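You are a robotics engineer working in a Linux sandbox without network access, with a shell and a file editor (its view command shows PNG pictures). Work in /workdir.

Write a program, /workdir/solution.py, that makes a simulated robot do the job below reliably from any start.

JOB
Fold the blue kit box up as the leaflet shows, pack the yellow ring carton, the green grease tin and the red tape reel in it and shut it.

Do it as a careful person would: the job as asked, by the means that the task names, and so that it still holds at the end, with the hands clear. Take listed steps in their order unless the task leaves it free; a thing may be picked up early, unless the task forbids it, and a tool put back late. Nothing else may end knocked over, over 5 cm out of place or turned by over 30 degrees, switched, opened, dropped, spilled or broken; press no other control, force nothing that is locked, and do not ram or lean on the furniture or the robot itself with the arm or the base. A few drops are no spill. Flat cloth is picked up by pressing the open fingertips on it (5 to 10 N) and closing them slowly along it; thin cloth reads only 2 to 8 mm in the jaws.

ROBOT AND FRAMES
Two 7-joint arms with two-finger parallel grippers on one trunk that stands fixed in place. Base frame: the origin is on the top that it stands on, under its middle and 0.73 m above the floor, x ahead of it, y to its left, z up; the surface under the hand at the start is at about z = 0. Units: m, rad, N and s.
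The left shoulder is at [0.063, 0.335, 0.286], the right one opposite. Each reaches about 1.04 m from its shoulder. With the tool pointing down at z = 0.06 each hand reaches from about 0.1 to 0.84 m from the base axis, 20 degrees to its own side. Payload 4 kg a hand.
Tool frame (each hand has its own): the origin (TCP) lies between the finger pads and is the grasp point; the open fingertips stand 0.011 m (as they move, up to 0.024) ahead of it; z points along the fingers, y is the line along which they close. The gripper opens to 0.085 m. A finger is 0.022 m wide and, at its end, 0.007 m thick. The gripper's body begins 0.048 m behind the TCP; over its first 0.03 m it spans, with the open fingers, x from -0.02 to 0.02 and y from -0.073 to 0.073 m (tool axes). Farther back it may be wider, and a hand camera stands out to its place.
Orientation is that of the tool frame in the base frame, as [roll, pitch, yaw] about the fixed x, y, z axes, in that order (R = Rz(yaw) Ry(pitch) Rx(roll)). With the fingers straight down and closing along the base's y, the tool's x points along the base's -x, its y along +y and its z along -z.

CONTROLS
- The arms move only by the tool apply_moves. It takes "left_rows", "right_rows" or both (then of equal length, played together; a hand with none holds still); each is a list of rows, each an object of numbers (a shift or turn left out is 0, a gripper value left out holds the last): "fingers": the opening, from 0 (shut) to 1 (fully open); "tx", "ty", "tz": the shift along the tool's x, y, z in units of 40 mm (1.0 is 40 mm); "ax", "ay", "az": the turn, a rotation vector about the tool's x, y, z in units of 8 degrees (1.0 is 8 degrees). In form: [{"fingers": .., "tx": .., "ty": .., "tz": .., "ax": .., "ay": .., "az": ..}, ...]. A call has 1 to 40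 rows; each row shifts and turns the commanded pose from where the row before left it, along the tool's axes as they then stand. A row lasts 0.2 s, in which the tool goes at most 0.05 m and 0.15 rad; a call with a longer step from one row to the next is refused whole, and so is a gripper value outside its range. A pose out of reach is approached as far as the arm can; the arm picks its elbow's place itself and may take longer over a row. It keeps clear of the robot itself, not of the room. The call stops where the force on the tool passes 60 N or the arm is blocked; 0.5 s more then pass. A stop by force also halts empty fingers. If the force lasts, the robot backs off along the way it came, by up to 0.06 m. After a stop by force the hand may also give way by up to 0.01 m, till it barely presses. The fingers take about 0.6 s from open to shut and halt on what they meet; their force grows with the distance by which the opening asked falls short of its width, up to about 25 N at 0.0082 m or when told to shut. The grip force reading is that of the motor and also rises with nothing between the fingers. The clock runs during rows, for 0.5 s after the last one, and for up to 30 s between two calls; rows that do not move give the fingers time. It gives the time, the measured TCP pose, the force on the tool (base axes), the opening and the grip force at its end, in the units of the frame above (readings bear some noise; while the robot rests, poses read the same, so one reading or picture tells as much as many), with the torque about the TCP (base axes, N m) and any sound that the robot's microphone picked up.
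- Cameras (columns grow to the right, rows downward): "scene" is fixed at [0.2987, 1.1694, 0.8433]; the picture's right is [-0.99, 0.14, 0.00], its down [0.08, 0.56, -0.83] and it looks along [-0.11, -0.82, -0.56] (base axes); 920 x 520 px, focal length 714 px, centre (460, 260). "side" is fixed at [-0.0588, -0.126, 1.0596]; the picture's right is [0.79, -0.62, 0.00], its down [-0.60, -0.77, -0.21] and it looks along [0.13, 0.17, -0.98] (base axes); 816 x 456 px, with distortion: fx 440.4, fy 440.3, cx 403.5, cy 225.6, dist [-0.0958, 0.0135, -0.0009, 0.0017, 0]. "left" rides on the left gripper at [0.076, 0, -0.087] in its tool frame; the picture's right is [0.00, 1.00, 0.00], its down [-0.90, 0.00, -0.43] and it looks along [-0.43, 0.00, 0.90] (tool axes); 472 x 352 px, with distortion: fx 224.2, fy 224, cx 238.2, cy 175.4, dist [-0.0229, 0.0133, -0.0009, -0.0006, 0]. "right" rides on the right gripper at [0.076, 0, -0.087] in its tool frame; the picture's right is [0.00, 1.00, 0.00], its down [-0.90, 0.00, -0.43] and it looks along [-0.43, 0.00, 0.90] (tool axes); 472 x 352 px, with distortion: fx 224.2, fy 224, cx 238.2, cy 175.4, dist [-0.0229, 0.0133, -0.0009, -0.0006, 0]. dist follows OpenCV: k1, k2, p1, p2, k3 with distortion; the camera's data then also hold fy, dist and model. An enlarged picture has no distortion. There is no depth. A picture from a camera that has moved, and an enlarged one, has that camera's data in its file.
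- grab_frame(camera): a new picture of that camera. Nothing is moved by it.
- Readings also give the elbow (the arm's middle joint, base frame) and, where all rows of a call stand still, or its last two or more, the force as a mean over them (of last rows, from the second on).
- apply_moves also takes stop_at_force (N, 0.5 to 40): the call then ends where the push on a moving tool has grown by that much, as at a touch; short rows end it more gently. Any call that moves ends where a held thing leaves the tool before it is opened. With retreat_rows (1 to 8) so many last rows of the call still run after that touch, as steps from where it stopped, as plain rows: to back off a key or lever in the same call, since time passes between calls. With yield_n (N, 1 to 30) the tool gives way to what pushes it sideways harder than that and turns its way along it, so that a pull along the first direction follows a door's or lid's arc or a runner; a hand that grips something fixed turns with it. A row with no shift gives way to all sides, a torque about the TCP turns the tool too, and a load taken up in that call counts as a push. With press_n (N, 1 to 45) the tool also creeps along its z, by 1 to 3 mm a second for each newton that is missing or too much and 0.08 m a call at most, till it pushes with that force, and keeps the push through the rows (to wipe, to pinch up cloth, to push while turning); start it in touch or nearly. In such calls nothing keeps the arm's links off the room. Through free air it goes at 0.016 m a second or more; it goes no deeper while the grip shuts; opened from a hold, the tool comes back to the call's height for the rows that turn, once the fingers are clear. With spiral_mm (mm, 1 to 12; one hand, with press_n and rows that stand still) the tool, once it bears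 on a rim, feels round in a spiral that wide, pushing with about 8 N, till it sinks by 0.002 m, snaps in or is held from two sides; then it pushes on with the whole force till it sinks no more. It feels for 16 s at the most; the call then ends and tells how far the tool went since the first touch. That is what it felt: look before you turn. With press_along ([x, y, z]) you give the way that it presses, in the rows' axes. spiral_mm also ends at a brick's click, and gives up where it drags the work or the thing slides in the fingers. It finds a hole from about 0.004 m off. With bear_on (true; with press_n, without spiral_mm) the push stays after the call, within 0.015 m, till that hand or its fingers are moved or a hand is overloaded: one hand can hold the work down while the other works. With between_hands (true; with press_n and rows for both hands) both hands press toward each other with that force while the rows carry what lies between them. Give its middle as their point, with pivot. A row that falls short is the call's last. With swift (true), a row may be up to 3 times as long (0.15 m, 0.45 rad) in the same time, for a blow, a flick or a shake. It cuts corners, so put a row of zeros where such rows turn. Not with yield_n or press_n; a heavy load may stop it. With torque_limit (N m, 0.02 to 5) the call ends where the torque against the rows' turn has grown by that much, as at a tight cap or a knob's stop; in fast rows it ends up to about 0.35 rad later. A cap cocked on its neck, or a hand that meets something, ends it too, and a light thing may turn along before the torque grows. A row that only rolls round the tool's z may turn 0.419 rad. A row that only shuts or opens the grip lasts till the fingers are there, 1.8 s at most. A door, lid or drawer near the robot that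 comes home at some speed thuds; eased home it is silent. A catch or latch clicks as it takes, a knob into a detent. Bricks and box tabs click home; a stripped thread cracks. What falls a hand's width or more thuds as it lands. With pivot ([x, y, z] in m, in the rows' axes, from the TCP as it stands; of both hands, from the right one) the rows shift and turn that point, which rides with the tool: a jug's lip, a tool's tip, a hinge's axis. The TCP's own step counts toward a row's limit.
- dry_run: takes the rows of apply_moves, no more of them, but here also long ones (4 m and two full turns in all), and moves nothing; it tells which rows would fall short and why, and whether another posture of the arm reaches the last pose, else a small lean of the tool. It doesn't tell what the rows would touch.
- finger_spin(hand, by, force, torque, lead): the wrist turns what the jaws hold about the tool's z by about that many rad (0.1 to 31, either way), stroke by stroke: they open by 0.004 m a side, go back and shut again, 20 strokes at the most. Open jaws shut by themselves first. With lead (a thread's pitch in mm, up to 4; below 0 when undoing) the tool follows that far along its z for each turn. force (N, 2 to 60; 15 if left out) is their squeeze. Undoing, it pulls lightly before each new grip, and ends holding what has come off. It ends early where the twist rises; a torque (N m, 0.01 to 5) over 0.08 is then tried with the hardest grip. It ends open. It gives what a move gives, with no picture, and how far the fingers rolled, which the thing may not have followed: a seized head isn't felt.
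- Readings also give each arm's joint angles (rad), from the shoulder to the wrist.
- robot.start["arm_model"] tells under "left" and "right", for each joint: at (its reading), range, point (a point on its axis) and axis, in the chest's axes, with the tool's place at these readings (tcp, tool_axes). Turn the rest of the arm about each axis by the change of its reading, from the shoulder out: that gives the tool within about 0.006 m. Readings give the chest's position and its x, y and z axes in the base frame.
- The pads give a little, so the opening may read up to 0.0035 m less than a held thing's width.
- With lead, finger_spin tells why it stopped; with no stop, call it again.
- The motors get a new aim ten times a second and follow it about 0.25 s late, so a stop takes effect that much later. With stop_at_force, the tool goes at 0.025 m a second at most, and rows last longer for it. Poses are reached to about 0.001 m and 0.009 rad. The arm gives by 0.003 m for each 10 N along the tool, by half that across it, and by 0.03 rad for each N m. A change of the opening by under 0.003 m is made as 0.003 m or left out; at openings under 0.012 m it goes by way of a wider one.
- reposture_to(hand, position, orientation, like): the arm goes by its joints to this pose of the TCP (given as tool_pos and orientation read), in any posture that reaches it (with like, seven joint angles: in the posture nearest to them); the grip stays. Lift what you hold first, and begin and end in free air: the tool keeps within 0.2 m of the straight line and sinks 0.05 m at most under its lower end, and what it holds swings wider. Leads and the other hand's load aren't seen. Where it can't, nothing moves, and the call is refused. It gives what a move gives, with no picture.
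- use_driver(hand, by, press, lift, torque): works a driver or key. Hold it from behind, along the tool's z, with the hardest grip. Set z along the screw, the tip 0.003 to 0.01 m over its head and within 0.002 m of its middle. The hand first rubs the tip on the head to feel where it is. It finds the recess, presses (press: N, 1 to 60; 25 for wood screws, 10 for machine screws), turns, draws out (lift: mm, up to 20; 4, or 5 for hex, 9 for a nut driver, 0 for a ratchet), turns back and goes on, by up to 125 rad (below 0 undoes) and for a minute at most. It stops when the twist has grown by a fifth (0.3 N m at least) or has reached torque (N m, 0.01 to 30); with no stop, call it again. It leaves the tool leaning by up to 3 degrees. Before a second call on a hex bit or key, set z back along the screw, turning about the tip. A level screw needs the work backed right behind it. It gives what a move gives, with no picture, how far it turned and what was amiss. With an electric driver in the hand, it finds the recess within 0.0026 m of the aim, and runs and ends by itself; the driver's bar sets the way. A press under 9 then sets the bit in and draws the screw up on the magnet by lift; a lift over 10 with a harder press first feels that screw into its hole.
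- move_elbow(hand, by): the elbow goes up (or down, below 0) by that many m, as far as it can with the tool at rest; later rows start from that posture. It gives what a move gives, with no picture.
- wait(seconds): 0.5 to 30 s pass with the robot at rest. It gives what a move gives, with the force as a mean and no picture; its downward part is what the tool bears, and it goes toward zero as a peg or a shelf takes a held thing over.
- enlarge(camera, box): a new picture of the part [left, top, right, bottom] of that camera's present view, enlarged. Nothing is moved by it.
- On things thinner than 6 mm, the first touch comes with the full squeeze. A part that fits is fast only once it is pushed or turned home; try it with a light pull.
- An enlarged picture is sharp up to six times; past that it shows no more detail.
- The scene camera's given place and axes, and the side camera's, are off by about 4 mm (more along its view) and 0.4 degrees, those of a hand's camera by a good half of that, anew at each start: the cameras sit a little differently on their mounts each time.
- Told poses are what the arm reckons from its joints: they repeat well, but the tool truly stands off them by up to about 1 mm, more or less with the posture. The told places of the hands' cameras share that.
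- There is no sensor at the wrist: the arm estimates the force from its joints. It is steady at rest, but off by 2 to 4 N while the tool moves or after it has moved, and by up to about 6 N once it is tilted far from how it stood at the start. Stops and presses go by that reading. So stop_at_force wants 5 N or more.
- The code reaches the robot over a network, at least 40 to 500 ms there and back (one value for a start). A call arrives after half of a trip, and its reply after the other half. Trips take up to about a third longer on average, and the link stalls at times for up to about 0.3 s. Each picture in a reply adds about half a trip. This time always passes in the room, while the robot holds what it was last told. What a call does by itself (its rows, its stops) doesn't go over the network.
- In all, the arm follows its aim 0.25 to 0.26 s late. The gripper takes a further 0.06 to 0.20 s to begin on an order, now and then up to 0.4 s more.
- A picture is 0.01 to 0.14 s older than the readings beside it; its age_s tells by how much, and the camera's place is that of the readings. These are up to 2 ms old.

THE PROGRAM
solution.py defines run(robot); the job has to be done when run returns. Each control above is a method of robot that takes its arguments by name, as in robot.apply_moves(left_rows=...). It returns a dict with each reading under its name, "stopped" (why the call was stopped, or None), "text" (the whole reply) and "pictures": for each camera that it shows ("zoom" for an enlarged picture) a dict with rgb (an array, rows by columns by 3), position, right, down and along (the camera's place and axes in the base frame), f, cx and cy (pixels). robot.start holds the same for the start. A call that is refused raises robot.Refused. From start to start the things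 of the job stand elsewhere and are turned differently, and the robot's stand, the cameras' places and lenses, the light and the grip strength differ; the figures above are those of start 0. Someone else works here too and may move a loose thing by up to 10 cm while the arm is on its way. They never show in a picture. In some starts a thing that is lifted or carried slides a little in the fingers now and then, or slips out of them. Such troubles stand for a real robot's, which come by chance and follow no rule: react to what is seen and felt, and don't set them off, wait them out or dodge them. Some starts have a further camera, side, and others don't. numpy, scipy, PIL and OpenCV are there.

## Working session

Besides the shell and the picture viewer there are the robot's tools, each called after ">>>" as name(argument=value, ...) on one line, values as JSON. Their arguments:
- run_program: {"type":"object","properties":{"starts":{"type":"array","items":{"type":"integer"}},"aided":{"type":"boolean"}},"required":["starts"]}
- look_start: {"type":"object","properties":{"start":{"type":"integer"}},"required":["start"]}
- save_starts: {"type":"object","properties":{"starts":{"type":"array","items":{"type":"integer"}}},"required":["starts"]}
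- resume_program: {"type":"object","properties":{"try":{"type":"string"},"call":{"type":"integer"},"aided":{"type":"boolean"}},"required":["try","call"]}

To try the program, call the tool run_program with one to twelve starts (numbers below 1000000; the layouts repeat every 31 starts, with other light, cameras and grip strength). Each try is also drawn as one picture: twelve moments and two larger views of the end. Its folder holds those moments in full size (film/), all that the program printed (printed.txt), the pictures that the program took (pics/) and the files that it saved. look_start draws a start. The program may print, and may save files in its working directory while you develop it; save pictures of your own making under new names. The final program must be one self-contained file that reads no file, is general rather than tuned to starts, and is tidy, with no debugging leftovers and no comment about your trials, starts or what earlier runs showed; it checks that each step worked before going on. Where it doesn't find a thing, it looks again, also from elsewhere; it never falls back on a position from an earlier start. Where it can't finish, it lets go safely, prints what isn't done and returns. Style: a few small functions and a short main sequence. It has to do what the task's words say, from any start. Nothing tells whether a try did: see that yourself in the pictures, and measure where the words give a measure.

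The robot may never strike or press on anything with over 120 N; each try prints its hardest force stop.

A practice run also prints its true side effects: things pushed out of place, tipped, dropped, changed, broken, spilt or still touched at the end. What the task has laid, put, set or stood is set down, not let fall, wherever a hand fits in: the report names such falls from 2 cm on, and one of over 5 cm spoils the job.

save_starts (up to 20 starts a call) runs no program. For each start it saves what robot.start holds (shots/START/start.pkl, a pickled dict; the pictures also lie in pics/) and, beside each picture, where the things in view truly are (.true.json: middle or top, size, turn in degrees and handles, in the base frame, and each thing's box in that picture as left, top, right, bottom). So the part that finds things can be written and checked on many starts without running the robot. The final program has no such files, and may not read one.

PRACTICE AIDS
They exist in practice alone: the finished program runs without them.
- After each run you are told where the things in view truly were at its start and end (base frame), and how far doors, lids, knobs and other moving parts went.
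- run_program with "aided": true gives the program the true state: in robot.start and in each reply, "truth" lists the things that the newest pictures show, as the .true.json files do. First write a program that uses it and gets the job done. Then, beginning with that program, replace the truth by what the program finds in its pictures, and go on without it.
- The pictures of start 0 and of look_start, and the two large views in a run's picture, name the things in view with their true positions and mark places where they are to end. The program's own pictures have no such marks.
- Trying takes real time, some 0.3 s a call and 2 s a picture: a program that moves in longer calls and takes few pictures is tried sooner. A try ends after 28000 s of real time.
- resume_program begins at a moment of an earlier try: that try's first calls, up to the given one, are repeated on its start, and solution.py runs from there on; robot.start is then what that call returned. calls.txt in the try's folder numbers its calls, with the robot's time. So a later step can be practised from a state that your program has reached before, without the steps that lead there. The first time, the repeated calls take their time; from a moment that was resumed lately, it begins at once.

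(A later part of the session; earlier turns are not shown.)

```bash
cd /workdir && cat src/e_main.py
```

```text
# ---------------------------------------------------------------- checking

MOST_YIELD = 24
HINGE_GROUPS = [ROLLED, ["back wall", "lid"], *([name] for name in SIDES + EARS + WINGS + ["lid flap"])]


def locate_box(world, pictures, guess=None, unsure=(), hinges=False):
    """Bring the box up to date, and with hinges also those of them that don't look as expected."""
    guess, only_lid = world.box if guess is None else guess, hinges and world.tries["shut the lid"]
    fit = fit_lid(pictures, guess) if only_lid else fit_box(pictures, guess, unsure)
    for group in HINGE_GROUPS * (hinges and not only_lid):
        if fit.share > 0.3 and any(fit.misses[name] > max(fit.hits[name], 6) for name in carried_by(group)):
            other = fit_box(pictures, rough_angles(pictures, fit.values, group), group)
            fit = other if other.share > fit.share + 0.01 else fit
    if fit.share > 0.6:
        world.box = fit.values
        return fit


def locate_item(world, pictures, name, reach=130):
    """Bring an item up to date from the surest sighting within reach of where it was."""
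    pose = world.item_pose(name)
    for seen in sightings(pictures, name):
        distance = length(pose[:2, 3] - seen[:2])
        if distance < reach and seen.doubt < (11 if distance < 20 and reach < 50 else 5):
            old_yaw = bearing(pose[0, 0], pose[1, 0])
            pose = place(seen.x, seen.y, old_yaw + wrap(2 * (seen.yaw - old_yaw)) / 2 * (not ITEMS[name].round))
            world.put(name, pose)
            return True
    return False


def look_at(world, points, reach=400):
    """Pictures of these points from new places."""
    old = dict(world.arms.pose)

    def worth(tools):
        return sum(30 * in_view(tool, points, reach).mean(-1) - 4 * tool[:, :2, 0] @ old[side][:2, 0]
                   for side, tool in tools.items())

    return look_from(world, worth)


def run_over(world, name):
    """Whether the box now lies where an item was last seen, and so must have pushed it."""
    points = apply(world.frame, box_points(world.angles, 120))
    footprint = cv2.convexHull(np.float32(points[points[:, Z] < ITEM_HEIGHT, :2]))
    return cv2.pointPolygonTest(footprint, tuple(world.item_pose(name)[:2, 3]), True) > -10


def observe(world, expected=(), moved_to=None):
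    """See what has become of the box, from other places too if the first look does not tell."""
    world.expect(dict(expected), moved_to)
    pictures, wanted = world.pictures(), carried_by(list(expected)[:1] or ["base"])
    for reach in (130, 220, 350, 600):
        fit = locate_box(world, pictures, None, expected, True)
        if not fit:
            guess = rough_place(pictures + world.pictures(world.fixed_cameras), world.box, reach, reach / 3)
            fit = locate_box(world, pictures, guess, expected, True)
        if fit and (sum(fit.hits[name] for name in wanted) >= 8 or reach > 300):
            for name in set(world.items) - set(world.packed) - {world.held}:
                if not locate_item(world, pictures, name) and run_over(world, name):
                    find_item(world, name)
            return
        points = box_points(world.angles, 120, wanted if fit else PANELS)
        pictures = look_at(world, apply(world.frame if fit else place(*guess[:3]), points))
    raise Trouble("the box is not to be seen")


def look_afresh(world):
    """A glance tells where the hands may go; then they look at the whole box from new places."""
    locate_box(world, world.pictures(), hinges=True)
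    look_at(world, apply(world.frame, box_points(world.angles, 120)))
    observe(world)


def find_item(world, name):
    """Look for an item round where it was, and then farther afield."""
    for attempt in range(6):
        ring = lifted(COMPASS[::4] * (90 + 60 * max(attempt - 2, 0)) + world.item_pose(name)[:2, 3], 0)
        pictures = look_at(world, ring, 380 + 40 * attempt) if attempt else world.pictures()
        pictures += world.pictures(world.fixed_cameras * (attempt > 0))
        if locate_item(world, pictures, name, 160 + 200 * attempt):
            x, y, yaw = spot_of(inverse(world.frame) @ world.item_pose(name))
            if name not in world.packed and (abs(np.array([x, y])) < 70).all():
                world.packed.append(name)
                world.items[name] = x, y, yaw
            return
    raise Trouble(f"the {name} is not to be seen")


def still_there(world, frame):
    if not locate_box(world, world.pictures()):
        raise Trouble("the box is not as it was")
    distance, angle = apart(np.reshape(frame, (4, 4)), world.frame)
    if distance > 15 or angle > 5:
        raise Trouble("the box has moved")


def item_still_there(world, name):
    world.sought = name
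    if not locate_item(world, world.pictures([HANDS[world.worker]]), name, 22):
        raise Trouble(f"the {name} is not where it was")


def push_on(world, role, via, way, force, stiffness):
    """Go by these shifts in the box's frame, then on along way until the hand meets this force.

    Returns how far along way the hand was sent, and how far of that it gave way."""
    arms, side, axes = world.arms, world.worker * role, world.frame[:3, :3]
    start, depth, way = arms.pose[side], force / stiffness, axes @ way
    world.idle_force = arms.reading(side, "ft_force")
    steps = [Step({side: shift(*axes @ point) @ start}, {}, 6) for point in via]
    for tries_left in range(5, -1, -1):
        arms.play(steps + [Step({side: shift(*axes @ via[-1] + depth * way) @ start}, {}, 6)] * 2)
        steps, met = [], (world.idle_force - arms.reading(side, "ft_force")) @ way
        yielded = (arms.pose[side] - arms.measured(side))[:3, 3] @ way
        if met > (0.9 if tries_left else 0.6) * force or yielded > MOST_YIELD - 2:
            return depth, yielded
        depth += np.clip((force - met) * yielded / met, 1.5, min(MOST_YIELD - yielded, 6)) if met > 5 else 4
    raise Trouble("the card gives no resistance")


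def bear_down(world, role, force):
    push_on(world, role, [(0, 0, CARD - NEAR)], (0, 0, -1), force, 5.5)


def catch_edge(world, hinge, choice):
    """Run the pad along the table against a flat panel's edge, which also shows where that is.

    An arm that pushes toward its own shoulder tends to rise, so it is aimed a little down."""
    out, on_table = np.array([cos(hinge[2]), sin(hinge[2]), 0]), np.array([0, 0, -NEAR - 1.8])
    reach = (inverse(world.frame) @ (world.arms.pose[world.worker] - shoulder(world.worker)))[:2, 3]
    way = (0, 0, -max(0.2 * reach @ out[:2] / length(reach), -0.05)) - out
    depth, yielded = push_on(world, WORKER, [on_table, on_table - NEAR * out], way, 14, 2.4)
    beyond = np.clip(depth - yielded - 1, -5, 10)
    world.expect({}, world.frame @ shift(*-beyond * out))
    choice.squeeze, choice.sink = depth - beyond, 1.8 - depth * way[Z]


def note_give(world, choice):
    """How far the card has pushed the worker up, so that the next legs can make up for it."""
    arms = world.arms
    choice.sink = np.clip((arms.measured(world.worker) - arms.pose[world.worker])[Z, 3], 0, 10)


def edge_is_held(world, hinge):
    push = world.arms.reading(world.worker, "ft_force") - world.idle_force
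    if push @ world.frame[:3, :3] @ (cos(hinge[2]), sin(hinge[2]), 0) < 3.5:
        raise Trouble("the edge has slipped off the pad")


def lid_follows(world):
    world.lid_home = False
    if world.arms.reading(world.worker, "ft_force")[Z] > 20:
        raise Trouble("the lid does not go down")


def lid_stays(world):
    world.lid_home = True
    world.expect(dict(zip(LID, (87, 93, 86))))
    look_afresh(world)


def in_fingers(world, name):
    return -5.5 < world.arms.opening(world.worker) - ITEMS[name].width < 8


def take_hold(world, name):
    if not in_fingers(world, name):
        raise Trouble(f"the {name} is not in the fingers")
    world.held = name


def put_down(world, name, pose, packing):
    take_hold(world, name)
    world.held = None
    world.packed += [name] * packing
    world.put(name, world.frame @ pose)


def item_in_place(world, name):
    pictures = world.pictures()
    locate_box(world, pictures)
    if not locate_item(world, pictures, name, 30):
        pose = world.item_pose(name)
        world.packed = [other for other in world.packed if other != name]
        world.put(name, pose)
        raise Trouble(f"the {name} is not where it was put")
    world.sought = None


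# ---------------------------------------------------------------- doing the work

CONTENT, MOVING, PATIENCE, MOST_TROUBLE = 22, 8, 8, 20


def perform(world, job, choice):
    """Go through a job's legs. After each check they are laid out anew by what it showed."""
    arms, side = world.arms, int(choice.side[0, 0])
    world.worker = side
    world.tries[job.name] += 1
    travel(world, *starts(world, job, choice))
    legs, steps = job.legs(choice), []
    for index in range(len(legs)):
        leg = legs[index]
        if isinstance(leg, Leg) and leg.speed is not FREE_WAY:
            hand, poses = side * leg.role, world.frame @ leg.poses[0]
            steps += [Step({hand: pose}, {hand: width}, leg.speed)
                      for pose, width in zip(poses, np.broadcast_to(leg.width, len(poses)))]
            steps += steps[-1:] * round(leg.pause / ROW_TIME)
            continue
        arms.play(steps, carrying=bool(world.held))
        steps = []
        if isinstance(leg, Leg):
            travel(world, {side * leg.role: world.frame @ leg.poses[0, 0]}, {})
        else:
            leg(world)
            choice.frame = world.frame[None, None]
            legs = job.legs(choice)


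def arrange(world, jobs):
    """One of the jobs and a way to do it, after moving the box or an item where that is needed."""
    for effort in (1, 1, 2, 2, 3, 3, 4, 4):
        options = [(job, plan(world, job, effort=effort)) for job in jobs]
        if not any(choice and choice.cost < CONTENT for _, choice in options):
            options += [(job, plan(world, job, moving=True, effort=effort + 1)) for job in jobs]
        options = [(job, choice) for job, choice in options if choice]
        job, choice = min(options, key=lambda option: option[1].cost + MOVING * hasattr(option[1], "dx"),
                          default=(jobs[0], None))
        if not choice and (world.held or not job.held):
            continue
        if not choice:
            first = aside_job(world, job.held, world.frame[None])
        elif choice.in_the_way:
            first = aside_job(world, choice.in_the_way[0], np.array([world.frame, choice.frame[0, 0]]))
        elif hasattr(choice, "dx"):
            first = carry_job(world, choice)
        else:
            return job, choice
        way = plan(world, first, effort=effort + 1)
        if way and not way.in_the_way:
            perform(world, first, way)
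    raise Trouble(f"no way was found to {jobs[0].name}")


def let_go(world):
    """Let go of the card and take both hands up, the worker first."""
    arms = world.arms
    if world.held and not in_fingers(world, world.held):
        world.put(world.held, arms.pose[world.worker])
        world.held = None
    for side in (world.worker, -world.worker):
        pose, width = arms.pose[side], arms.width[side]
        if side == world.worker and not world.held:
            width = min(max(width, arms.opening(side)) + 8, OPEN)
        with suppress(Trouble):
            arms.play([Step({}, {side: width}, FAST)] * 2
                      + [Step({side: shift(z=max(0, HOVER + 10 - pose[2, 3])) @ pose}, {}, 15)])


def recover(world):
    """After trouble: let go and look afresh."""
    let_go(world)
    look_afresh(world)
    if world.sought and not world.held:
        find_item(world, world.sought)
        world.sought = None


def lid_height(angles):
    return WALL_LENGTH * sin(angles["back wall"]) + LID_LENGTH * sin(angles["back wall"] + angles["lid"])


def walls_locked(world):
    """Whether the front wall stands rolled over, and both its tabs were heard or it was pressed again."""
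    wall, top, inner = (world.angles[name] for name in ROLLED)
    heard = world.arms.clicks >= 2 or world.tries["fold the front wall"] > 2
    world.locked = world.locked or wall > 75 and top + inner > 150 and heard
    return world.locked


def lid_shut(world):
    """Whether the lid was felt to go all the way down, and is seen to have stayed there."""
    return world.lid_home and world.angles["back wall"] + world.angles["lid"] > 174


def next_jobs(world):
    """The jobs that may come next in the leaflet's order, going by how the box now stands."""
    def short(names, angle):
        return [name for name in names if angles[name] < angle - 4 * min(world.tries[f"fold the {name}"], 3)]

    angles = world.angles
    if world.held:
        return [aside_job(world, world.held, world.frame[None])]
    if not walls_locked(world):
        return ([flap_job(world, name) for name in short(SIDES, 84)]
                or [ear_job(world, name) for name in short(EARS, 78)] or [front_job(world)])
    if lid_height(angles) < 48 and angles["lid"] < 45:
        return ([flap_job(world, name) for name in short(WINGS, 82)]
                or [flap_job(world, name) for name in short(["lid flap"], 40)] or [lift_job(world)])
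    return ([pack_job(world, name) for name in ITEMS if name not in world.packed][:1]
            or ([] if lid_shut(world) else [close_job(world)]))


def work(world):
    """Do one job after another until none is left."""
    troubled, jobs = False, next_jobs(world)
    while world.tries["get past trouble"] < MOST_TROUBLE:
        try:
            if troubled:
                recover(world)
            troubled, jobs = False, next_jobs(world)
            if not jobs:
                return
            if world.tries[jobs[0].name] >= PATIENCE:
                break
            perform(world, *arrange(world, jobs))
        except Trouble as trouble:
            print("Trouble:", str(trouble)[:110])
            world.tries["get past trouble"] += 1
            troubled = True
    raise Trouble(f"could not {jobs[0].name}")


def give_up(world, reason):
    """Lower what is still held until it bears on something, let go, and tell what is left."""
    arms, side = world.arms, world.worker
    if world.held:
        with suppress(Trouble):
            arms.play([Step({side: shift(z=22 - arms.pose[side][Z, 3]) @ arms.pose[side]}, {}, 5)],
                      carrying=True, stop_at_force=12)
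        world.held = None
    let_go(world)
    left = (["folding the box"] * (not walls_locked(world))
            + [f"packing the {name}" for name in ITEMS if name not in world.packed]
            + ["shutting the lid"] * (not lid_shut(world)))
    print(f"Gave up ({reason}). Not done: {', '.join(left)}.")


def run(robot):
    world = World(robot)
    try:
        survey(world)
        work(world)
    except (Trouble, robot.Refused) as reason:
        return give_up(world, reason)
    with suppress(Trouble):
        stand_back(world)
    print("The box is folded, packed and shut.")
```

```bash
cd /workdir && cat src/c_motion.py
```

```text
# ---------------------------------------------------------------- moving the arms

FAST, ROW_TIME = 45, 0.2
Step = namedtuple("Step", "poses widths speed")


def blend(a, b, share):
    """The pose that lies this share of the way from a to b."""
    pose = shift(*(a[:3, 3] + share * (b[:3, 3] - a[:3, 3])))
    twist = Rotation.from_matrix(a[:3, :3].T @ b[:3, :3]).as_rotvec()
    pose[:3, :3] = a[:3, :3] @ Rotation.from_rotvec(share * twist).as_matrix()
    return pose


def apart(a, b):
    """Distance and angle between two poses."""
    return length(a[:3, 3] - b[:3, 3]), np.degrees(Rotation.from_matrix(a[:3, :3].T @ b[:3, :3]).magnitude())


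class Arms:
    """The robot's two arms, with the poses and openings that they were last told."""

    def __init__(self, robot):
        self.robot, self.readings, self.clicks = robot, robot.start, 0
        self.pose = {side: self.measured(side) for side in HANDS}
        self.width = {side: min(self.opening(side), OPEN) for side in HANDS}

    def call(self, control, **arguments):
        reply = getattr(self.robot, control)(**arguments)
        self.clicks += "".join(re.findall(r"heard: .*", reply["text"])).count("click")
        self.readings = {**self.readings, **reply}
        return reply

    def reading(self, side, name):
        return np.array(self.readings[f"{HANDS[side]}_{name}"])

    def opening(self, side):
        return 1000 * float(self.reading(side, "opening"))

    def measured(self, side):
        pose = shift(*1000 * self.reading(side, "tool_pos"))
        pose[:3, :3] = Rotation.from_euler("xyz", self.reading(side, "orientation")).as_matrix()
        return pose

    def balls(self, side):
        tool = self.measured(side)[None]
        middles, radii = arm_balls(tool, self.opening(side), side, joints(tool, side))
        return middles[0], radii

    def rows_for(self, steps):
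        """The steps cut up into rows short enough for their speed."""
        rows, poses, widths = [], self.pose, self.width
        for step in steps:
            ahead, wider = {**poses, **step.poses}, {**widths, **step.widths}
            spans = np.array([apart(poses[side], ahead[side]) for side in HANDS]) / (step.speed, 8)
            count = max(1, int(np.ceil(spans.max() - 1e-6)))
            rows += [Step({side: blend(poses[side], ahead[side], share) for side in HANDS},
                          {side: widths[side] + share * (wider[side] - widths[side]) for side in HANDS},
                          step.speed) for share in np.arange(1, count + 1) / count]
            poses, widths = ahead, wider
        return rows

    def order(self, row, side):
        move = inverse(self.pose[side]) @ row.poses[side]
        twist = np.degrees(Rotation.from_matrix(move[:3, :3]).as_rotvec())
        order = dict(zip(("tx", "ty", "tz", "ax", "ay", "az"), np.r_[move[:3, 3] / 40, twist / 8].tolist()))
        order["fingers"] = float(np.clip(row.widths[side] / OPEN, 0, 1))
        self.pose[side], self.width[side] = row.poses[side], row.widths[side]
        return order

    def play(self, steps, carrying=False, **limits):
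        """Go through the steps. Card that leaves the fingers counts only while carrying."""
        self.pose, self.width = dict(self.pose), dict(self.width)
        rows = self.rows_for(steps)
        while rows:
            orders = {name + "_rows": [self.order(row, side) for row in rows[:40]]
                      for side, name in HANDS.items()}
            stopped = self.call("apply_moves", **orders, **limits)["stopped"]
            if not stopped:
                rows = rows[40:]
                continue
            self.pose = {side: self.measured(side) for side in HANDS}
            row = re.search(r"row (\d+)", stopped)
            if carrying or "left the tool" not in stopped:
                self.width = {side: self.opening(side) if self.width[side] > 12 else self.width[side]
                              for side in HANDS}
                raise Trouble(stopped)
            rows = self.rows_for(rows[int(row.group(1)) if row else 40:])

    def raise_elbow(self, side, pose):
        """Take up this pose, close to the present one, with the elbow straight up."""
        azimuth, stoop, bend, twist, nod, roll = np.radians(joints(pose, side)).tolist()
        try:
            self.call("reposture_to", hand=HANDS[side], position=(pose[:3, 3] / 1000).tolist(),
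                      orientation=Rotation.from_matrix(pose[:3, :3]).as_euler("xyz").tolist(),
                      like=[-side * azimuth, stoop, 0.0, bend, side * twist, nod, side * roll])
            self.pose[side] = pose
        except self.robot.Refused:
            self.call("move_elbow", hand=HANDS[side], by=0.2)

    def settle(self):
        """In free air: make up for rows that fell short and for an elbow that has wandered."""
        for side in HANDS:
            goal = self.pose[side]
            distance, angle = apart(goal, self.measured(side))
            if distance > 4 or angle > 2:
                self.call("wait", seconds=0.5)
                self.pose[side] = self.measured(side)
                self.play([Step({side: goal}, {}, FAST)])
            if length(1000 * self.reading(side, "elbow") - elbow_place(joints(goal, side), side)) > 45:
                self.raise_elbow(side, goal)

    def cruise(self, steps, carrying):
        """Go a long way through free air, in pieces, since the elbows wander as the arms move."""
        for piece in np.array_split(np.arange(len(steps)), len(steps) // 11 + 1):
            self.play([steps[i] for i in piece], carrying)
            self.settle()

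    def get_ready(self):
        self.play([Step({side: shift(z=max(0, 320 - pose[2, 3])) @ pose
                         for side, pose in self.pose.items()}, {}, FAST)])
        for side in HANDS:
            angles = joints(self.pose[side], side)
            angles[5] = np.clip(side * np.degrees(self.reading(side, "joint angles")[6]), -130, 130)
            self.raise_elbow(side, tool_pose(angles, side))


# ---------------------------------------------------------------- what the robot knows

TABLE_MIDDLE = 250, 0, 0


class World:
    """The arms, the room, the box (x, y, yaw and hinge angles) and the items, as last seen."""

    def __init__(self, robot):
        self.robot, self.arms = robot, Arms(robot)
        self.mounts = {camera: shift() for camera in robot.start["pictures"]}
        self.fixed_cameras = [camera for camera in self.mounts if camera not in HANDS.values()]
        self.box = np.r_[TABLE_MIDDLE, np.zeros(len(HINGES))]
        self.items, self.packed, self.tries, self.locked, self.lid_home = {}, [], Counter(), False, False
        self.room, self.worker, self.held, self.sought, self.idle_force = None, LEFT, None, None, None

    @property
    def frame(self):
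        return place(*self.box[:3])

    @property
    def angles(self):
        return dict(zip(HINGES, self.box[3:]))

    def expect(self, angles, frame=None):
        self.box = with_angles(self.box, angles)
        if frame is not None:
            self.box[:3] = spot_of(frame)

    def put(self, name, pose):
        self.items[name] = spot_of(inverse(self.frame) @ pose if name in self.packed else pose)

    def item_pose(self, name):
        """An item's pose in the room. Packed items are kept in the box's frame."""
        pose = place(*self.items[name][:3])
        return self.frame @ shift(z=CARD) @ pose if name in self.packed else pose

    def picture(self, camera, reply=None):
        reply = reply or self.arms.call("grab_frame", camera=camera)
        balls = tuple(map(np.concatenate, zip(*map(self.arms.balls, HANDS))))
        return Picture(camera, reply["pictures"][camera], self.mounts[camera], balls)

    def pictures(self, cameras=HANDS.values()):
        return [self.picture(camera) for camera in cameras]


# ---------------------------------------------------------------- planning

WORKER, HELPER = 1, -1
HOVER, NEAR, COMFORT, FREE_WAY = 75, 9, 15, None
Leg = namedtuple("Leg", "role blocks poses width speed pause", defaults=[ROW_TIME])
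Job = namedtuple("Job", "name ranges legs taste held card", defaults=[None, None])
Job.__doc__ = """Work for one or both hands, with the ranges of what is free to choose about it.

legs(p) lists the moves in the box's frame, each with the blocks that it has to clear, and
between them the checks to make. taste(p) is the cost of straying from the easiest way, held
names an item that is moved, and card holds points through which the card swings."""
ELBOW_PLAY = np.r_[np.zeros(HAND_BALLS + 2), 10, 20, 30, 45, 35, 25, 15]


def room_slack(world, tool, side, angles, balls):
    """What the joints, the room and the table top leave to spare."""
    middles, radii = balls
    return [joint_slack(tool, side, angles), (world.room.gap(middles) - radii - ELBOW_PLAY).min(-1) - 10,
            (middles[..., FINGER_BALLS:, 2] - radii[FINGER_BALLS:]).min(-1) - 10]


def tracks(legs):
    """For each role its poses, openings and blocks, and which of them holds at each moment."""
    legs = [leg for leg in legs if isinstance(leg, Leg)]
    roles = np.concatenate([[leg.role] * leg.poses.shape[1] for leg in legs])
    count = max(len(leg.poses) for leg in legs)
    result = {}
    for role in sorted(set(roles), reverse=True):
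        own = [leg for leg in legs if leg.role == role]
        result[role] = SimpleNamespace(
            poses=np.concatenate([np.broadcast_to(leg.poses, (count, *leg.poses.shape[1:])) for leg in own], 1),
            widths=np.concatenate([np.broadcast_to(leg.width, leg.poses.shape[1]) for leg in own]),
            blocks=[leg.blocks for leg in own for _ in range(leg.poses.shape[1])],
            at=np.maximum(np.cumsum(roles == role) - 1, 0))
    return result


def key_moments(legs, count=9):
    """A few moments that lie far apart and so stand for the whole job, and how many it has."""
    ends = np.hstack([apply(track.poses[0, track.at], np.array([(0, 0, 20), (0, 0, -200)])).reshape(-1, 6)
                      for track in tracks(legs).values()])
    moments = [0]
    for _ in range(count - 1):
        moments.append(length(ends[:, None] - ends[moments]).min(1).argmax())
    return sorted(set(moments)), len(ends)


def job_slack(world, job, p, moments=slice(None)):
    """What each candidate leaves to spare: in general, round each loose item, and its way there."""
    slack, way, balls = [], 0, []
    loose = {name: 999 for name in world.items if name not in world.packed and name != job.held}
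    for role, track in tracks(job.legs(p)).items():
        side = p.side * role
        own, back = np.unique(track.at[moments], return_inverse=True)
        tool = p.frame @ track.poses[:, own]
        angles = joints(tool, side)
        middles, radii = arm_balls(tool, track.widths[own], side, angles)
        hand = middles[..., :HAND_BALLS, :], radii[:HAND_BALLS]
        in_box = apply(inverse(p.frame), hand[0])
        slack += [spare.min(-1) for spare in room_slack(world, tool, side, angles, (middles, radii))]
        slack += [200 - np.ptp(angles[..., 5], axis=-1),
                  2 * np.min([gap_to_blocks(in_box[:, i], hand[1], track.blocks[k])
                              for i, k in enumerate(own)], 0) - 2]
        for name in loose:
            gap = gap_to_blocks(*hand, [item_block(name, world.item_pose(name))]).min(-1)
            loose[name] = np.minimum(loose[name], gap - 6)
        now = np.where(side > 0, *(joints(world.arms.pose[s], s) for s in HANDS))
        way = way + abs(angles[:, 0] - now).max(-1)
        balls.append((middles[:, back], radii))
    if len(balls) == 2:
        slack.append(gap_between(*balls).min(-1) - 4)
    if job.card is not None:
        card = apply(p.frame[:, 0], job.card)
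        slack.append(world.room.gap(card).min(-1) - 6 + 0 * way)
        for name in loose:
            loose[name] = np.minimum(loose[name], gap_to_blocks(card, 0, [item_block(name, world.item_pose(name))]) - 3)
    return slack, loose, way


def box_way(world, p, shares):
    """Frames of the box on its way from where it is to the place in p."""
    x, y, yaw = world.box[:3]
    bow = 4 * shares * (1 - shares)
    return place(x + shares * p.dx + bow * p.bow_x, y + shares * p.dy + bow * p.bow_y, yaw + shares * p.dyaw)


def way_slack(world, p):
    """What the box leaves to spare on its way: in general, and round each loose item."""
    outline = box_points(world.angles, 60)
    points = apply(box_way(world, p, np.linspace(0, 1, 7)), outline)
    slack = []
    for gap in (world.room.floor_gap(points).min(-1) - 5,
                world.room.gap(points[..., outline[:, 2] > 8, :]).min(-1, initial=99) - 10):
        slack += [gap[:, -1], (gap - np.minimum(gap[:, :1] - 20, 0)).min(-1) + 5]
    loose = {}
    for name in set(world.items) - set(world.packed):
        gap = gap_to_blocks(points * (1, 1, 0), 0, [item_block(name, world.item_pose(name))]) - 20
        loose[name] = (gap[:, 1:] - np.clip(gap[:, :1], -20, 0)).min(-1) + 3
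    return slack, loose


def judge(world, job, p, moments=slice(None)):
    """Cost and least slack of each candidate, and the slack round each loose item."""
    moving = hasattr(p, "dx")
    p.frame = box_way(world, p, 1.0) if moving else world.frame[None, None]
    slack, loose, way = job_slack(world, job, p, moments)
    cost = np.ravel(job.taste(p)) + 0.012 * way
    if moving:
        more, swept = way_slack(world, p)
        slack += more
        loose = {name: np.minimum(gap, loose.get(name, 999)) for name, gap in swept.items()}
        cost = cost + np.ravel(0.01 * np.hypot(p.dx, p.dy) + 0.03 * abs(p.dyaw)
                               + 0.03 * np.hypot(p.bow_x, p.bow_y))
    slack = np.array(slack)
    cost = cost + (4 * np.maximum(-slack, 0) + 0.3 * np.maximum(COMFORT - slack, 0)).sum(0)
    for gap in loose.values():
        cost = cost + 20 * (gap < 0) + 0.3 * np.clip(10 - gap, 0, 60)
    return cost, slack.min(0), loose


def plan(world, job, moving=False, effort=1):
    """The best way to do a job, where the box is or at a better place; None if there is none.

    The search looks at a few moments only, and takes in more where its result fails at them."""
    ranges = {"side": [LEFT, RIGHT], **job.ranges}
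    if moving:
        ranges.update(dx=(-300, 300), dy=(-350, 350), dyaw=(-70, 70), bow_x=(-80, 80), bow_y=(-80, 80))
    typical = one(SimpleNamespace(**{name: max(values) for name, values in ranges.items()}))
    typical.frame = world.frame
    (moments, count), guess = key_moments(job.legs(typical)), None
    for _ in range(4):
        best, cost = search(lambda p: judge(world, job, p, moments)[0], ranges,
                            islands=16 * effort, rounds=18 + 6 * effort, guess=guess)
        choice, guess = one(best), vars(best)
        (choice.cost,), (choice.slack,), loose = judge(world, job, choice)
        if choice.cost < cost + 4 or cost > 60:
            break
        moments.append(max(range(count), key=lambda moment: judge(world, job, choice, [*moments, moment])[0]))
    choice.in_the_way = [name for name, gap in loose.items() if gap < 0]
    return choice if choice.slack > -2 else None


def route(world, goals, widths):
    """Steps that take the hands to their goals clear of everything; None if none are found."""
    arms = world.arms
    ends = {side: (joints(arms.pose[side], side), joints(goals.get(side, arms.pose[side]), side))
            for side in HANDS}
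    blocks = [Block(block.into @ inverse(world.frame), *block[1:]) for block in standing(world.angles)]
    blocks += [item_block(name, world.item_pose(name)) for name in world.items if name != world.held]
    blocks.append(Block(shift(), np.array([2000, 2000, CARD]), 0))
    reach = {"pace": (-1, 1), **{f"{name} {bow} {joint}": (-size, size) for name in HANDS.values()
                                 for bow in (1, 2) for joint, size in enumerate((50, 40, 40, 30, 40, 60))}}

    def way(p, side, shares):
        start, end = ends[side]
        bows = [np.stack([getattr(p, f"{HANDS[side]} {bow} {j}") for j in range(6)], -1) for bow in (1, 2)]
        s, paced = shares[:, None], (shares + side * p.pace * shares * (1 - shares))[..., None]
        return start + paced * (end - start) + 6.75 * s * (1 - s) * ((1 - s) * bows[0] + s * bows[1])

    def shortfall(p, shares):
        slack, balls = [], []
        for side in HANDS:
            angles = way(p, side, shares)
            tool = tool_pose(angles, side)
            balls.append(arm_balls(tool, max(arms.width[side], widths.get(side, 0)), side, angles))
            load = 22 * (bool(world.held) and side == world.worker) * (np.arange(HAND_BALLS) < 4)
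            slack += room_slack(world, tool, side, angles, balls[-1])
            slack[-3] = slack[-3] + 20
            slack.append(gap_to_blocks(balls[-1][0][..., :HAND_BALLS, :], balls[-1][1][:HAND_BALLS] + load, blocks))
        slack = np.array(slack + [gap_between(*balls)])
        wanted = np.minimum(slack[..., :1] + 100 * shares, slack[..., -1:] + 100 * (1 - shares))
        least = np.minimum(np.minimum(slack[..., :1], slack[..., -1:]) - 3, 8)
        return np.maximum(np.minimum(wanted, 22) - slack, 0).max(-1).sum(0), (least - slack).max((0, 2))

    def cost(p):
        uneasy, short = shortfall(p, np.linspace(0, 1, 17))
        if world.held:
            heights = tool_pose(way(p, world.worker, np.linspace(0, 1, 9)), world.worker)[..., 2, 3]
            uneasy += 0.15 * np.maximum(heights - 130, 0).mean(-1)
        return uneasy + 5 * np.maximum(short, 0) + 0.03 * sum(abs(v[:, 0]) for v in vars(p).values())

    straight = dict.fromkeys(reach, 0.0)
    choice = one(SimpleNamespace(**straight))
    for effort in (4, 8, 16, None):
        if cost(choice)[0] < 3 or effort != 4 and shortfall(choice, np.linspace(0, 1, 60))[1][0] <= 1:
            break
        if not effort:
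            return None
        choice = one(search(cost, reach, effort, rounds=14 + effort, size=32, guess=straight)[0])
    fine = np.linspace(0, 1, 121)
    poses = {side: tool_pose(way(choice, side, fine)[0], side) for side in HANDS}
    rows = np.cumsum([0] + [1e-6 + max(np.max(np.divide(apart(*poses[side][i:i + 2]), (FAST - 4, 7.2)))
                                       for side in HANDS) for i in range(len(fine) - 1)])
    shares = np.interp(np.linspace(0, rows[-1], int(rows[-1]) + 2)[1:], rows, fine)
    poses = {side: tool_pose(way(choice, side, shares)[0], side) for side in HANDS}
    return [Step({side: poses[side][i] for side in HANDS}, widths, FAST) for i in range(len(shares))]


def travel(world, goals, widths):
    """Go to the goals, if need be after standing back."""
    goals = {**world.arms.pose, **goals}
    for _ in range(4):
        steps = route(world, goals, widths)
        if steps:
            return world.arms.cruise(steps, bool(world.held))
        stand_back(world)
    raise Trouble("no free way for the arms")


def stand_back(world):
    """Take the hands to places where they are high and well apart."""
    job = view_job(world, lambda tools: sum(0.1 * tool[:, 2, 3] + 0.05 * np.minimum(side * tool[:, 1, 3], 330)
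                                            - 20 * tool[:, 2, 2] for side, tool in tools.items()))
    choice = plan(world, job)
    steps = choice and route(world, starts(world, job, choice)[0], {})
    world.arms.cruise(steps or [], bool(world.held))


def free_hand(p, role):
    """A hand anywhere above the table, by the values of FREE_HAND."""
    x, y, z, yaw, lean, sway = (getattr(p, f"{name}{role}") for name in FREE_HAND)
    return inverse(p.frame) @ shift(x, y, z) @ turn(Z, yaw) @ aim(0, lean, sway)


FREE_HAND = {"x": (-100, 750), "y": (-750, 750), "z": (90, 380), "yaw": (-200, 200),
             "lean": (-45, 30), "sway": (-25, 25)}


def free_ranges(*roles):
    return {f"{name}{role}": span for role in roles for name, span in FREE_HAND.items()}


def in_view(tool, points, reach):
    """How well, from 0 to 1, the hand's camera sees each point above its fingers."""
    x, y, z = np.moveaxis(apply(inverse(tool @ HAND_CAMERA), points), -1, 0)
    outside = np.max([abs(x) - 0.9 * z, y - 0.2 * z, -y - 0.68 * z, length(np.stack([x, y, z], -1)) - reach], 0)
    return 1 / (1 + np.maximum(outside, 0) / 40)


def view_job(world, worth):
    """Both hands go where their cameras see most; worth rates their poses in the room."""
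    blocks = [Block(into, half + 25, 0) for into, half, _ in standing(world.angles)]
    return Job("look round", {"side": [LEFT], **free_ranges(WORKER, HELPER)},
               lambda p: [Leg(role, blocks, free_hand(p, role), OPEN, FAST) for role in (WORKER, HELPER)],
               lambda p: -worth({role: (p.frame @ free_hand(p, role))[:, 0] for role in (LEFT, RIGHT)}))


def starts(world, job, choice):
    """The poses and openings with which the hands begin a job."""
    hands = {int(choice.side[0, 0]) * role: track for role, track in tracks(job.legs(choice)).items()}
    return ({side: world.frame @ track.poses[0, 0] for side, track in hands.items()},
            {side: track.widths[0] for side, track in hands.items()})


def look_from(world, worth):
    job = view_job(world, worth)
    choice = plan(world, job)
    if choice:
        with suppress(Trouble):
            travel(world, *starts(world, job, choice))
    return world.pictures()


def find_blank(world, seen):
    """Find the flat blank, and by it how the hand cameras really sit. Tells whether that is sure."""
    guess = rough_place(seen, np.r_[TABLE_MIDDLE, world.box[3:]], 550, 200)
    flipped = spot_of(place(*guess[:3]) @ shift(y=138) @ turn(Z, 180))
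    close = [picture for picture in seen if picture.camera in HANDS.values()]
    fit = max((fit_box(close, rough_place(seen, np.r_[spot, guess[3:]], 50, 15))
               for spot in (guess[:3], flipped, world.box[:3])), key=lambda fit: fit.share)
    world.box[:3] = fit.values[:3] if fit.share > 0.3 else guess[:3]
    if len(close) < 8:
        return False
    values, mounts = fit_borders(close, world.box, np.r_[20, 20, 5, np.full(len(HINGES), 0.01)], list(HANDS.values()))
    _, found = agreement(close, values)
    sure = found.sum() > max(0.7 * len(found), 300)
    if sure:
        world.box, world.mounts = values, {**world.mounts, **mounts}
    return sure


def survey_worth(world, tools, earlier, hints, blank_reach):
    """The worth of the hands' poses for seeing unknown table, these hints and the blank from new sides."""
    def best_view(points, reach):
        return np.max([in_view(tool, points, reach) for tool in tools.values()], 0)

    cells = world.room.unknown(world.frame[:3, 3], 600 if blank_reach else 1000)
    views = sum(in_view(tool, cells, 750) == 1 for poses in earlier for tool in poses.values())
    value = (best_view(cells, 750) * 0.5 ** (1 + 2 * views)).sum(-1) + 25 * best_view(hints, 330).sum(-1)
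    outline = apply(world.frame, box_points(world.angles, 90))
    for side, tool in tools.items():
        value += 40 * bool(blank_reach) * in_view(tool, outline, blank_reach).mean(-1)
        value -= 12 * sum(tool[:, :2, 0] @ poses[side][:2, 0] for poses in earlier)
    return value + 0.1 * np.minimum(tools[LEFT][:, 1, 3] - tools[RIGHT][:, 1, 3], 300)


def survey(world):
    """Look round until the table is mapped and the blank and the items are found."""
    seen = fresh = [world.picture(camera, world.robot.start) for camera in world.mounts]
    world.arms.get_ready()
    doubts, earlier, sure = dict.fromkeys(ITEMS, np.inf), [], False
    for count in range(12):
        for name in ITEMS:
            for sighting in sightings(fresh, name)[:1]:
                if sighting.doubt < doubts[name]:
                    world.items[name], doubts[name] = sighting[:3], sighting.doubt
        sure = sure or find_blank(world, seen[-16:])
        world.room = Room(seen, world.frame, world.items.values())
        if sure and max(doubts.values()) < 8:
            break
        hints = np.reshape([(*world.items[name][:2], 0) for name in world.items if doubts[name] > 8], (-1, 3))
        fresh = look_from(world, partial(survey_worth, world, earlier=earlier, hints=hints,
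                                         blank_reach=0 if sure else 450 - 40 * (count % 3)))
        fresh += world.pictures(world.fixed_cameras)
        seen, earlier = seen + fresh, earlier + [dict(world.arms.pose)]
    missing = ["kit box"] * (not sure) + [name for name in ITEMS if name not in world.items]
    if missing:
        raise Trouble("could not find the " + ", the ".join(missing))
```

```bash
cd /workdir && cat exp/r1.py exp/half.py src/dev.py; cat runs/117_start166/printed.txt | head -80
```

```text
import glob, copy
OVERRIDE, LIMIT, UNTIL, TALK = False, 4, None, True
ORIGINAL = NO_SIDE = False
class Stop(Exception): pass
LOG = {'pics': [], 'looks': [], 'states': []}
short = lambda n: ''.join(w[0] for w in n.split())


def truth_box(tap, values, since):
    v = values.copy(); fresh = []
    b = tap.truth.get('blue kit box')
    if b and b['at'] >= since:
        v[:3] = b['centre'][0] * 1000, b['centre'][1] * 1000, values[2] + wrap(b['yaw'] - values[2]); fresh += [0, 1, 2]
    for i, n in enumerate(HINGES):
        t = tap.truth.get(n)
        if t and t['at'] >= since: v[3 + i] = t['now']; fresh.append(3 + i)
    return v, fresh


def dump():
    pickle.dump(LOG, open('log.pkl', 'wb'))


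def instrument(tap):
    G = globals()
    picture0, locate0, item0, perform0, arrange0 = World.picture, locate_box, locate_item, perform, arrange

    def picture(self, camera, reply=None):
        first = reply is not None
        reply = reply or self.arms.call('grab_frame', camera=camera)
        pic = picture0(self, camera, reply)
        pic.index, pic.time = len(LOG['pics']), tap.now
        LOG['pics'].append(dict(camera=camera, first=first, balls=pic.robot_balls, mount=self.mounts[camera], time=tap.now,
                                data={k: v for k, v in reply['pictures'][camera].items() if k != 'rgb'}))
        return pic
    World.picture = picture

    play0 = Arms.play
    def play(self, steps, carrying=False, **k):
        try: play0(self, steps, carrying, **k)
        except Trouble:
            import sys; f = sys._getframe(1); names = []
            while f and f.f_code.co_name not in ('perf', 'work'):
                names.append(f.f_code.co_name + (str(f.f_locals.get('index', '')) if f.f_code.co_name == 'perform' else '')); f = f.f_back
            print(f" <{tap.n} {'<'.join(names[:3])}", *[f"{HANDS[s][0]}{self.measured(s)[:3, 3].round().astype(int).tolist()}F{self.reading(s, 'ft_force').round().astype(int).tolist()}".replace(' ', '') for s in HANDS], end='>')
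            raise
    Arms.play = play

    settle0 = Arms.settle
    def settle(self):
        d = [length(1000 * self.reading(s, "elbow") - elbow_place(joints(self.pose[s], s), s)) for s in HANDS]
        m = [apart(self.pose[s], self.measured(s)) for s in HANDS]
        LOG.setdefault('drift', []).append((tap.n, d, m))
        if max(d) > 110 or np.max(m) > 8: print(f' (drift {max(d):.0f} short {np.max(m):.0f} @{tap.n})', end='')
        settle0(self)
    Arms.settle = settle

    def locate(world, pictures, guess=None, unsure=(), hinges=False):
        prior = world.box.copy()
        ok = locate0(world, pictures, guess, unsure, hinges)
        true, fresh = truth_box(tap, world.box, pictures[0].time - 0.01)
        LOG['looks'].append(dict(kind='box', pics=[p.index for p in pictures], prior=prior, unsure=list(unsure), fit=world.box.copy(), ok=ok and ok.share, true=true, fresh=fresh, job=LOG.get('job')))
        names = ['x', 'y', 'yaw'] + [short(n) for n in HINGES]
        err = true - world.box
        bad = [f'{names[i]} {world.box[i]:.0f}/{true[i]:.0f}' for i in fresh if abs(err[i]) > (3 if i < 2 else 1.5 if i == 2 else 7) and names[i] not in ('wt', 'iw') and not (names[i].endswith('e') and true[i] < 0)]
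        LOG['lost'] = 0 if ok else LOG.get('lost', 0) + 1
        if LOG['lost'] > 40: print('STOP lost'); raise Stop
        if (bad or not ok) and TALK and LOG['lost'] < 3: print(' !' + ('' if ok else 'LOST'), ','.join(bad[:4]), end=';')
        if unsure and ok: print('>' + ','.join(f'{true[3 + HINGES.index(n)]:.0f}' for n in unsure if n in list(unsure)[:1] or not n.endswith('ear')), f'mv{length(true[:2] - prior[:2]):.0f}' * int(length(true[:2] - prior[:2]) > 5), f'clicks{world.arms.clicks}' * ('front wall' in unsure), end='')
        if OVERRIDE and fresh:
            if abs(err[:2]).max() > 3 or abs(err[2]) > 1.5: world.box[:3] = true[:3]
            world.box[3:] = np.where(abs(err[3:]) > 7, true[3:], world.box[3:])
            return ok or Fit(world.box, 1, dict.fromkeys(PANELS, 9), {})
        return ok
    G['locate_box'] = locate

    def locate_it(world, pictures, name, reach=130):
        prior = world.item_pose(name)
        ok = item0(world, pictures, name, reach)
        t = tap.truth.get(ITEMS[name].colour + ' ' + name); t = t if t and t['at'] >= pictures[0].time - 0.01 else None
        LOG['looks'].append(dict(kind='item', name=name, pics=[p.index for p in pictures], prior=prior, reach=reach, fit=world.item_pose(name), ok=ok, true=t, packed=name in world.packed, box=world.box.copy()))
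        if t:
            true = place(t['centre'][0] * 1000, t['centre'][1] * 1000, t['yaw']); d = length(true[:2, 3] - world.item_pose(name)[:2, 3])
            if TALK and (d > (4 if reach < 100 else 15) and ok or not ok and reach < 100): print(' !', name, 'seen' if ok else 'unseen', f'off {d:.0f}', end='; ')
            if OVERRIDE and reach < 100 and (d > 3 or not ok) and length(true[:2, 3] - prior[:2, 3]) < reach:
                old = spot_of(prior)[2]; world.put(name, place(*true[:2, 3], old + wrap(2 * (t['yaw'] - old)) / 2 * (not ITEMS[name].round))); return True
        return ok
    G['locate_item'] = locate_it

    def perf(world, job, c):
        LOG['job'] = job.name; save(world)
        if world.tries[job.name] >= (14 if job.name.startswith('move') else LIMIT) or UNTIL and job.name.startswith(UNTIL): print('STOP before', job.name, [int(a) for a in world.box[3:]]); raise Stop
        print(f"[{tap.n}] {short(job.name[9:]) if job.name.startswith('fold') else job.name.split()[0] + ' ' * bool(job.held) + (job.held or '').split(' ')[-1]} {'RL'[int(c.side[0, 0]) > 0]}{c.cost:.0f}/{c.slack:.0f}", end=''); t0 = tap.n
        LOG.setdefault('choices', []).append((tap.n, tap.now, job.name, {k: float(v[0, 0]) for k, v in vars(c).items() if np.shape(v) == (1, 1)}, world.box.copy()))
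        try: perform0(world, job, c)
        except Trouble as e: print(' ', end=''); raise
        finally:
            dump()
            for k, t in tap.truth.items():
                if k in PANELS or any(w in k for w in ('kit box', 'inside', *ITEMS)) or 'centre' not in t: continue
                old = LOG.setdefault('others', {}).setdefault(k, t['centre']); d = 1000 * length(np.subtract(old, t['centre']))
                if d > 1.5: print(f' *{k} moved {d:.0f}*', end=''); LOG['others'][k] = t['centre']
        print(end=' ')
    G['perform'] = perf

    def save(world):
        LOG['states'].append(dict(n=tap.n, time=tap.now, world={k: copy.deepcopy(v) for k, v in vars(world).items() if k not in ('robot', 'arms', 'room')},
                                  arms={k: copy.deepcopy(v) for k, v in vars(world.arms).items() if k not in ('robot', 'readings')},
                                  where=np.r_[world.arms.measured(LEFT)[:3, 3], world.arms.measured(RIGHT)[:3, 3]]))
        if not os.path.exists('room.pkl'):
            room = {k: v for k, v in vars(world.room).items() if k not in ('pictures', 'space')}; pickle.dump(room, open('room.pkl', 'wb'))

    def arr(world, *a, **k):
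        save(world); return arrange0(world, *a, **k)
    G['arrange'] = arr


def load_room(folder):
    room = Room.__new__(Room); vars(room).update(pickle.load(open(folder + '/room.pkl', 'rb')))
    room.space = signed_distance(np.arange(0, 800, room.STEP) < room.heights[..., None], room.STEP)
    return room


def restore(tap):
    if 'left_tool_pos' not in tap.start: tap.start = dict(tap.start, **tap.wait(seconds=0.5))
    tap.start.setdefault('pictures', {})
    world = World(tap); where = np.r_[world.arms.measured(LEFT)[:3, 3], world.arms.measured(RIGHT)[:3, 3]]
    for f in sorted(glob.glob('/workdir/runs/*/log.pkl'))[::-1]:
        if 'from' in pickle.load(open(f, 'rb')) and ORIGINAL: continue
        for s in pickle.load(open(f, 'rb'))['states']:
            if abs(s['time'] - tap.start['time']) < 30 and abs(s['where'] - where).max() < 1.5:
                vars(world).update(s['world']); world.tries = Counter(); vars(world.arms).update(s['arms']); world.room = load_room(os.path.dirname(f)); tap.n = s['n']; LOG['from'] = (os.path.dirname(f).split('/')[-1], s['n'])
                return world
    raise Exception('no state')


run0 = run


def run(robot):
    tap = Tap(robot); instrument(tap)
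    if NO_SIDE and robot.start.get('time', 1) == 0 and (NO_SIDE is True or int(robot.start['left_tool_pos'][0] * 1e4) % 2): print('NOSIDE', end=' '); tap.start = dict(tap.start, pictures={k: v for k, v in tap.start['pictures'].items() if k != 'side'})
    LOG['others'] = {k: t['centre'] for k, t in tap.truth.items() if 'centre' in t}
    if robot.start.get('time', 1) > 0:
        world = restore(tap); G = globals(); G['World'] = lambda r: world; G['survey'] = lambda w: None
    try: run0(tap)
    except Stop: pass
    finally: dump(); print(f'end {tap.now:.0f}s cpu {time.process_time():.0f}')
NO_SIDE='half'


# ================================================================ development only
import pickle, time, os
np.set_printoptions(precision=1, suppress=True, linewidth=200)


class Tap:
    """Wraps the robot: keeps the truth, and the pictures with their readings."""
    def __init__(self, robot):
        self.r, self.start, self.Refused = robot, robot.start, robot.Refused
        self.truth, self.n, self.shots, self.now = {}, 0, [], 0
        self.note(robot.start)

    def note(self, reply):
        self.now = reply.get('time', self.now)
        for t in reply.get('truth') or []:
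            self.truth[t['name'].replace('blue kit box ', '')] = dict(t, at=self.now)
        return reply

    def __getattr__(self, name):
        def call(**k):
            self.n += 1
            return self.note(getattr(self.r, name)(**k))
        return call
NOSIDE [23] ls L5/10>89   [44] rs R12/2>89   [64] lbe R2/15>89,89  >89,89   [83] rbe R7/9>87,89   [96] lfe L7/2>91,90   [108] set tin L10/16 (drift 119 short 1 @117) [125] move L2/17 [135] rfe R5/5>92,90   [147] move R0/16 [154] fw L6/9>89,94,85  clicks2 [178] llw R7/2 <193 perform9 l[264,-270,29]F[1,-2,3] r[404,-265,25]F[-1,-2,0]> Trouble: stopped in row 4 (right hand): the arm was blocked (upper arm on something outside); the commanded pose is now
[206] llw R5/6>6   [227] llw R4/6>94   [247] move L2/16 [256] rlw L5/5>94   [276] lf R7/3>59   [293] raise R2/16>24,0   [307] pack carton L3/14 [323] pack tin L3/10 [340] pack reel L4/6 [355] shut L20/0 <357 cruise<travel<perform l[307,160,99]F[0,0,-2] r[377,-210,148]F[0,-1,0]> Trouble: stopped in row 7 (right hand): the arm was blocked (upper arm on something outside); the commanded pose is now
[368] shut L16/0 The box is folded, packed and shut.
end 951s cpu 74
```

```bash
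cd /workdir && sed -n 186,200p runs/117_start166/calls.txt | cut -c1-300; sed -n 354,360p runs/117_start166/calls.txt | cut -c1-300; ls runs/117_start166; grep -n "class Room" -A95 src/b_vision.py
```

```text
186 476.6 s apply_moves
187 477.9 s apply_moves
188 479.3 s apply_moves
189 480.7 s apply_moves
190 482.4 s apply_moves
191 484.6 s apply_moves
192 486.2 s apply_moves
193 488.8 s apply_moves
194 491.4 s apply_moves
195 493.5 s apply_moves
196 494.1 s grab_frame
197 494.7 s grab_frame
198 498.5 s apply_moves
199 501.1 s apply_moves
200 503.2 s reposture_to
354 850.3 s grab_frame
355 851.0 s grab_frame
356 854.7 s apply_moves
357 857.8 s apply_moves
358 859.5 s apply_moves
359 861.1 s apply_moves
360 861.5 s grab_frame
calls.txt
film
film.png
log.pkl
pics
printed.txt
room.pkl
solution.py
336:class Room:
337-    """The table, the walls at its back and ends, and whatever stands on it for good."""
338-    STEP = 10
339-    STAND_HEIGHT, STAND_SLOPE, CLUTTER_HEIGHT = 275, 1.96, 100
340-
341-    def __init__(self, pictures, box, items):
342-        self.pictures, self.box = pictures, box
343-        self.find_table()
344-        self.low = np.array([-950.0, -1100.0, 0.0])
345-        cells = grid(self.low[:2], (950, 1100), self.STEP)
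346-        points = apply(self.frame, cells)
347-        on_table = self.on_table(points)
348-        trunk = self.trunk_heights(points, 0)
349-        bare = from_above(pictures, "wood", points) | self.under_blank(points, 15)
350-        bare |= self.trunk_heights(points, 25) > 0
351-        for item in items:
352-            bare |= length(points[..., :2] - item[:2]) < 60
353-        taken = ndimage.binary_opening(on_table & ~bare, np.ones((3, 3)))
354-        heights = np.maximum(self.clutter_heights(taken), trunk)
355-        heights[(cells[..., 0] > self.extent[1, 0]) | (cells[..., 1] < self.extent[0, 1])
356-                | (cells[..., 1] > self.extent[1, 1])] = 2000
357-        self.heights = heights
358-        self.space = signed_distance(np.arange(0, 800, self.STEP) < heights[..., None], self.STEP)
359-        self.floor = signed_distance(taken | ~on_table, self.STEP)[..., None]
360-        self.into = (inverse(self.frame @ shift(*self.low))[:3] / self.STEP).astype(np.float32)
361-        self.not_bare = points[::4, ::4][taken[::4, ::4]]
362-
363-    def unknown(self, middle, reach):
364-        """Points of the table top, within reach of middle, that no picture has shown to be bare."""
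365-        return self.not_bare[length(self.not_bare - middle) < reach]
366-
367-    def on_table(self, points):
368-        points = apply(inverse(self.frame), points)[..., :2]
369-        return ((points > self.extent[0]) & (points < self.extent[1])).all(-1)
370-
371-    def under_blank(self, points, margin):
372-        x, y, _ = np.moveaxis(apply(inverse(self.box), points), -1, 0)
373-        return (abs(x) < np.interp(y, (-165, -128, 124, 255, 304), (76, 120, 120, 108, 60)) + margin) & (
374-            abs(y - 69) < 235 + margin)
375-
376-    @staticmethod
377-    def trunk_heights(points, margin):
378-        """The arms' feet and the mast between them, which leans back."""
379-        x, y = points[..., 0], abs(points[..., 1])
380-        return np.select([(x < 15 + margin) & (x > -350) & (y < 28 + margin),
381-                          np.hypot(x - 60, y - 330) < 52 + margin,
382-                          (np.hypot(x, y) < 54 + margin) | (abs(x) < 88 + margin) & (y < 28 + margin)],
383-                         [215 - 4.2 * x, 330, 120])
384-
385-    def find_table(self):
386-        """frame has its x across the table toward the back wall; extent is the table in it."""
387-        points = grid((-900, -1100), (1100, 1100), self.STEP)
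388-        wood = ndimage.binary_opening(from_above(self.pictures, "surely wood", points), np.ones((4, 4)))
389-        labels, _ = ndimage.label(wood)
390-        wood &= np.bincount(labels.ravel())[labels] > 150
391-        ways = np.arange(0, 180, 0.5)
392-        across = points[wood][:, :2] @ np.array([cos(ways), sin(ways)])
393-        way = ways[np.ptp(np.percentile(across, (0.5, 99.5), axis=0), axis=0).argmin()]
394-        print_on_leaflet = from_above(self.pictures, "blue", points) & ~self.under_blank(points, 30)
395-        offsets = apply(turn(Z, -way), points[print_on_leaflet] - self.box[:3, 3])
396-        self.frame = turn(Z, way + 180 * (np.sign(offsets[abs(offsets[:, 1]) < 500, 0]).sum() < 0))
397-        feet = apply(inverse(self.frame), np.array([shoulder(side)[:3, 3] for side in HANDS]))[:, :2]
398-        known = np.r_[apply(inverse(self.frame), points[wood])[:, :2], feet + (60, 150), feet - (0, 150)]
399-        self.extent = np.array([known.min(0), known.max(0)]) + [[-5], [5]]
400-
401-    def clutter_heights(self, taken):
402-        """What reaches far back is a leaflet's stand, which slopes away; the rest is low."""
403-        runs, _ = ndimage.label(taken, [[0, 1, 0]] * 3)
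404-        rows = np.indices(taken.shape)[0]
405-        behind = rows - ndimage.minimum(rows, runs, np.arange(runs.max() + 1))[runs]
406-        slope = np.minimum(self.STAND_SLOPE * self.STEP * (behind + 1), self.STAND_HEIGHT)
407-        deep = np.bincount(runs.ravel())[runs] * self.STEP > 110
408-        heights = taken * np.where(deep, slope, self.CLUTTER_HEIGHT)
409-        return ndimage.grey_dilation(heights, (1, 5))
410-
411-    def lookup(self, field, points):
412-        cells = self.into[:, :3] @ points.reshape(-1, 3).T.astype(np.float32) + self.into[:, 3:] + 0.5
413-        index = np.ravel_multi_index(cells.astype(int), field.shape, mode="clip")
414-        return field.ravel()[index].reshape(points.shape[:-1])
415-
416-    def gap(self, points):
417-        return self.lookup(self.space, points)
418-
419-    def floor_gap(self, points):
420-        """How far inside the bare table top each point lies, seen from above."""
421-        return self.lookup(self.floor, points)
```

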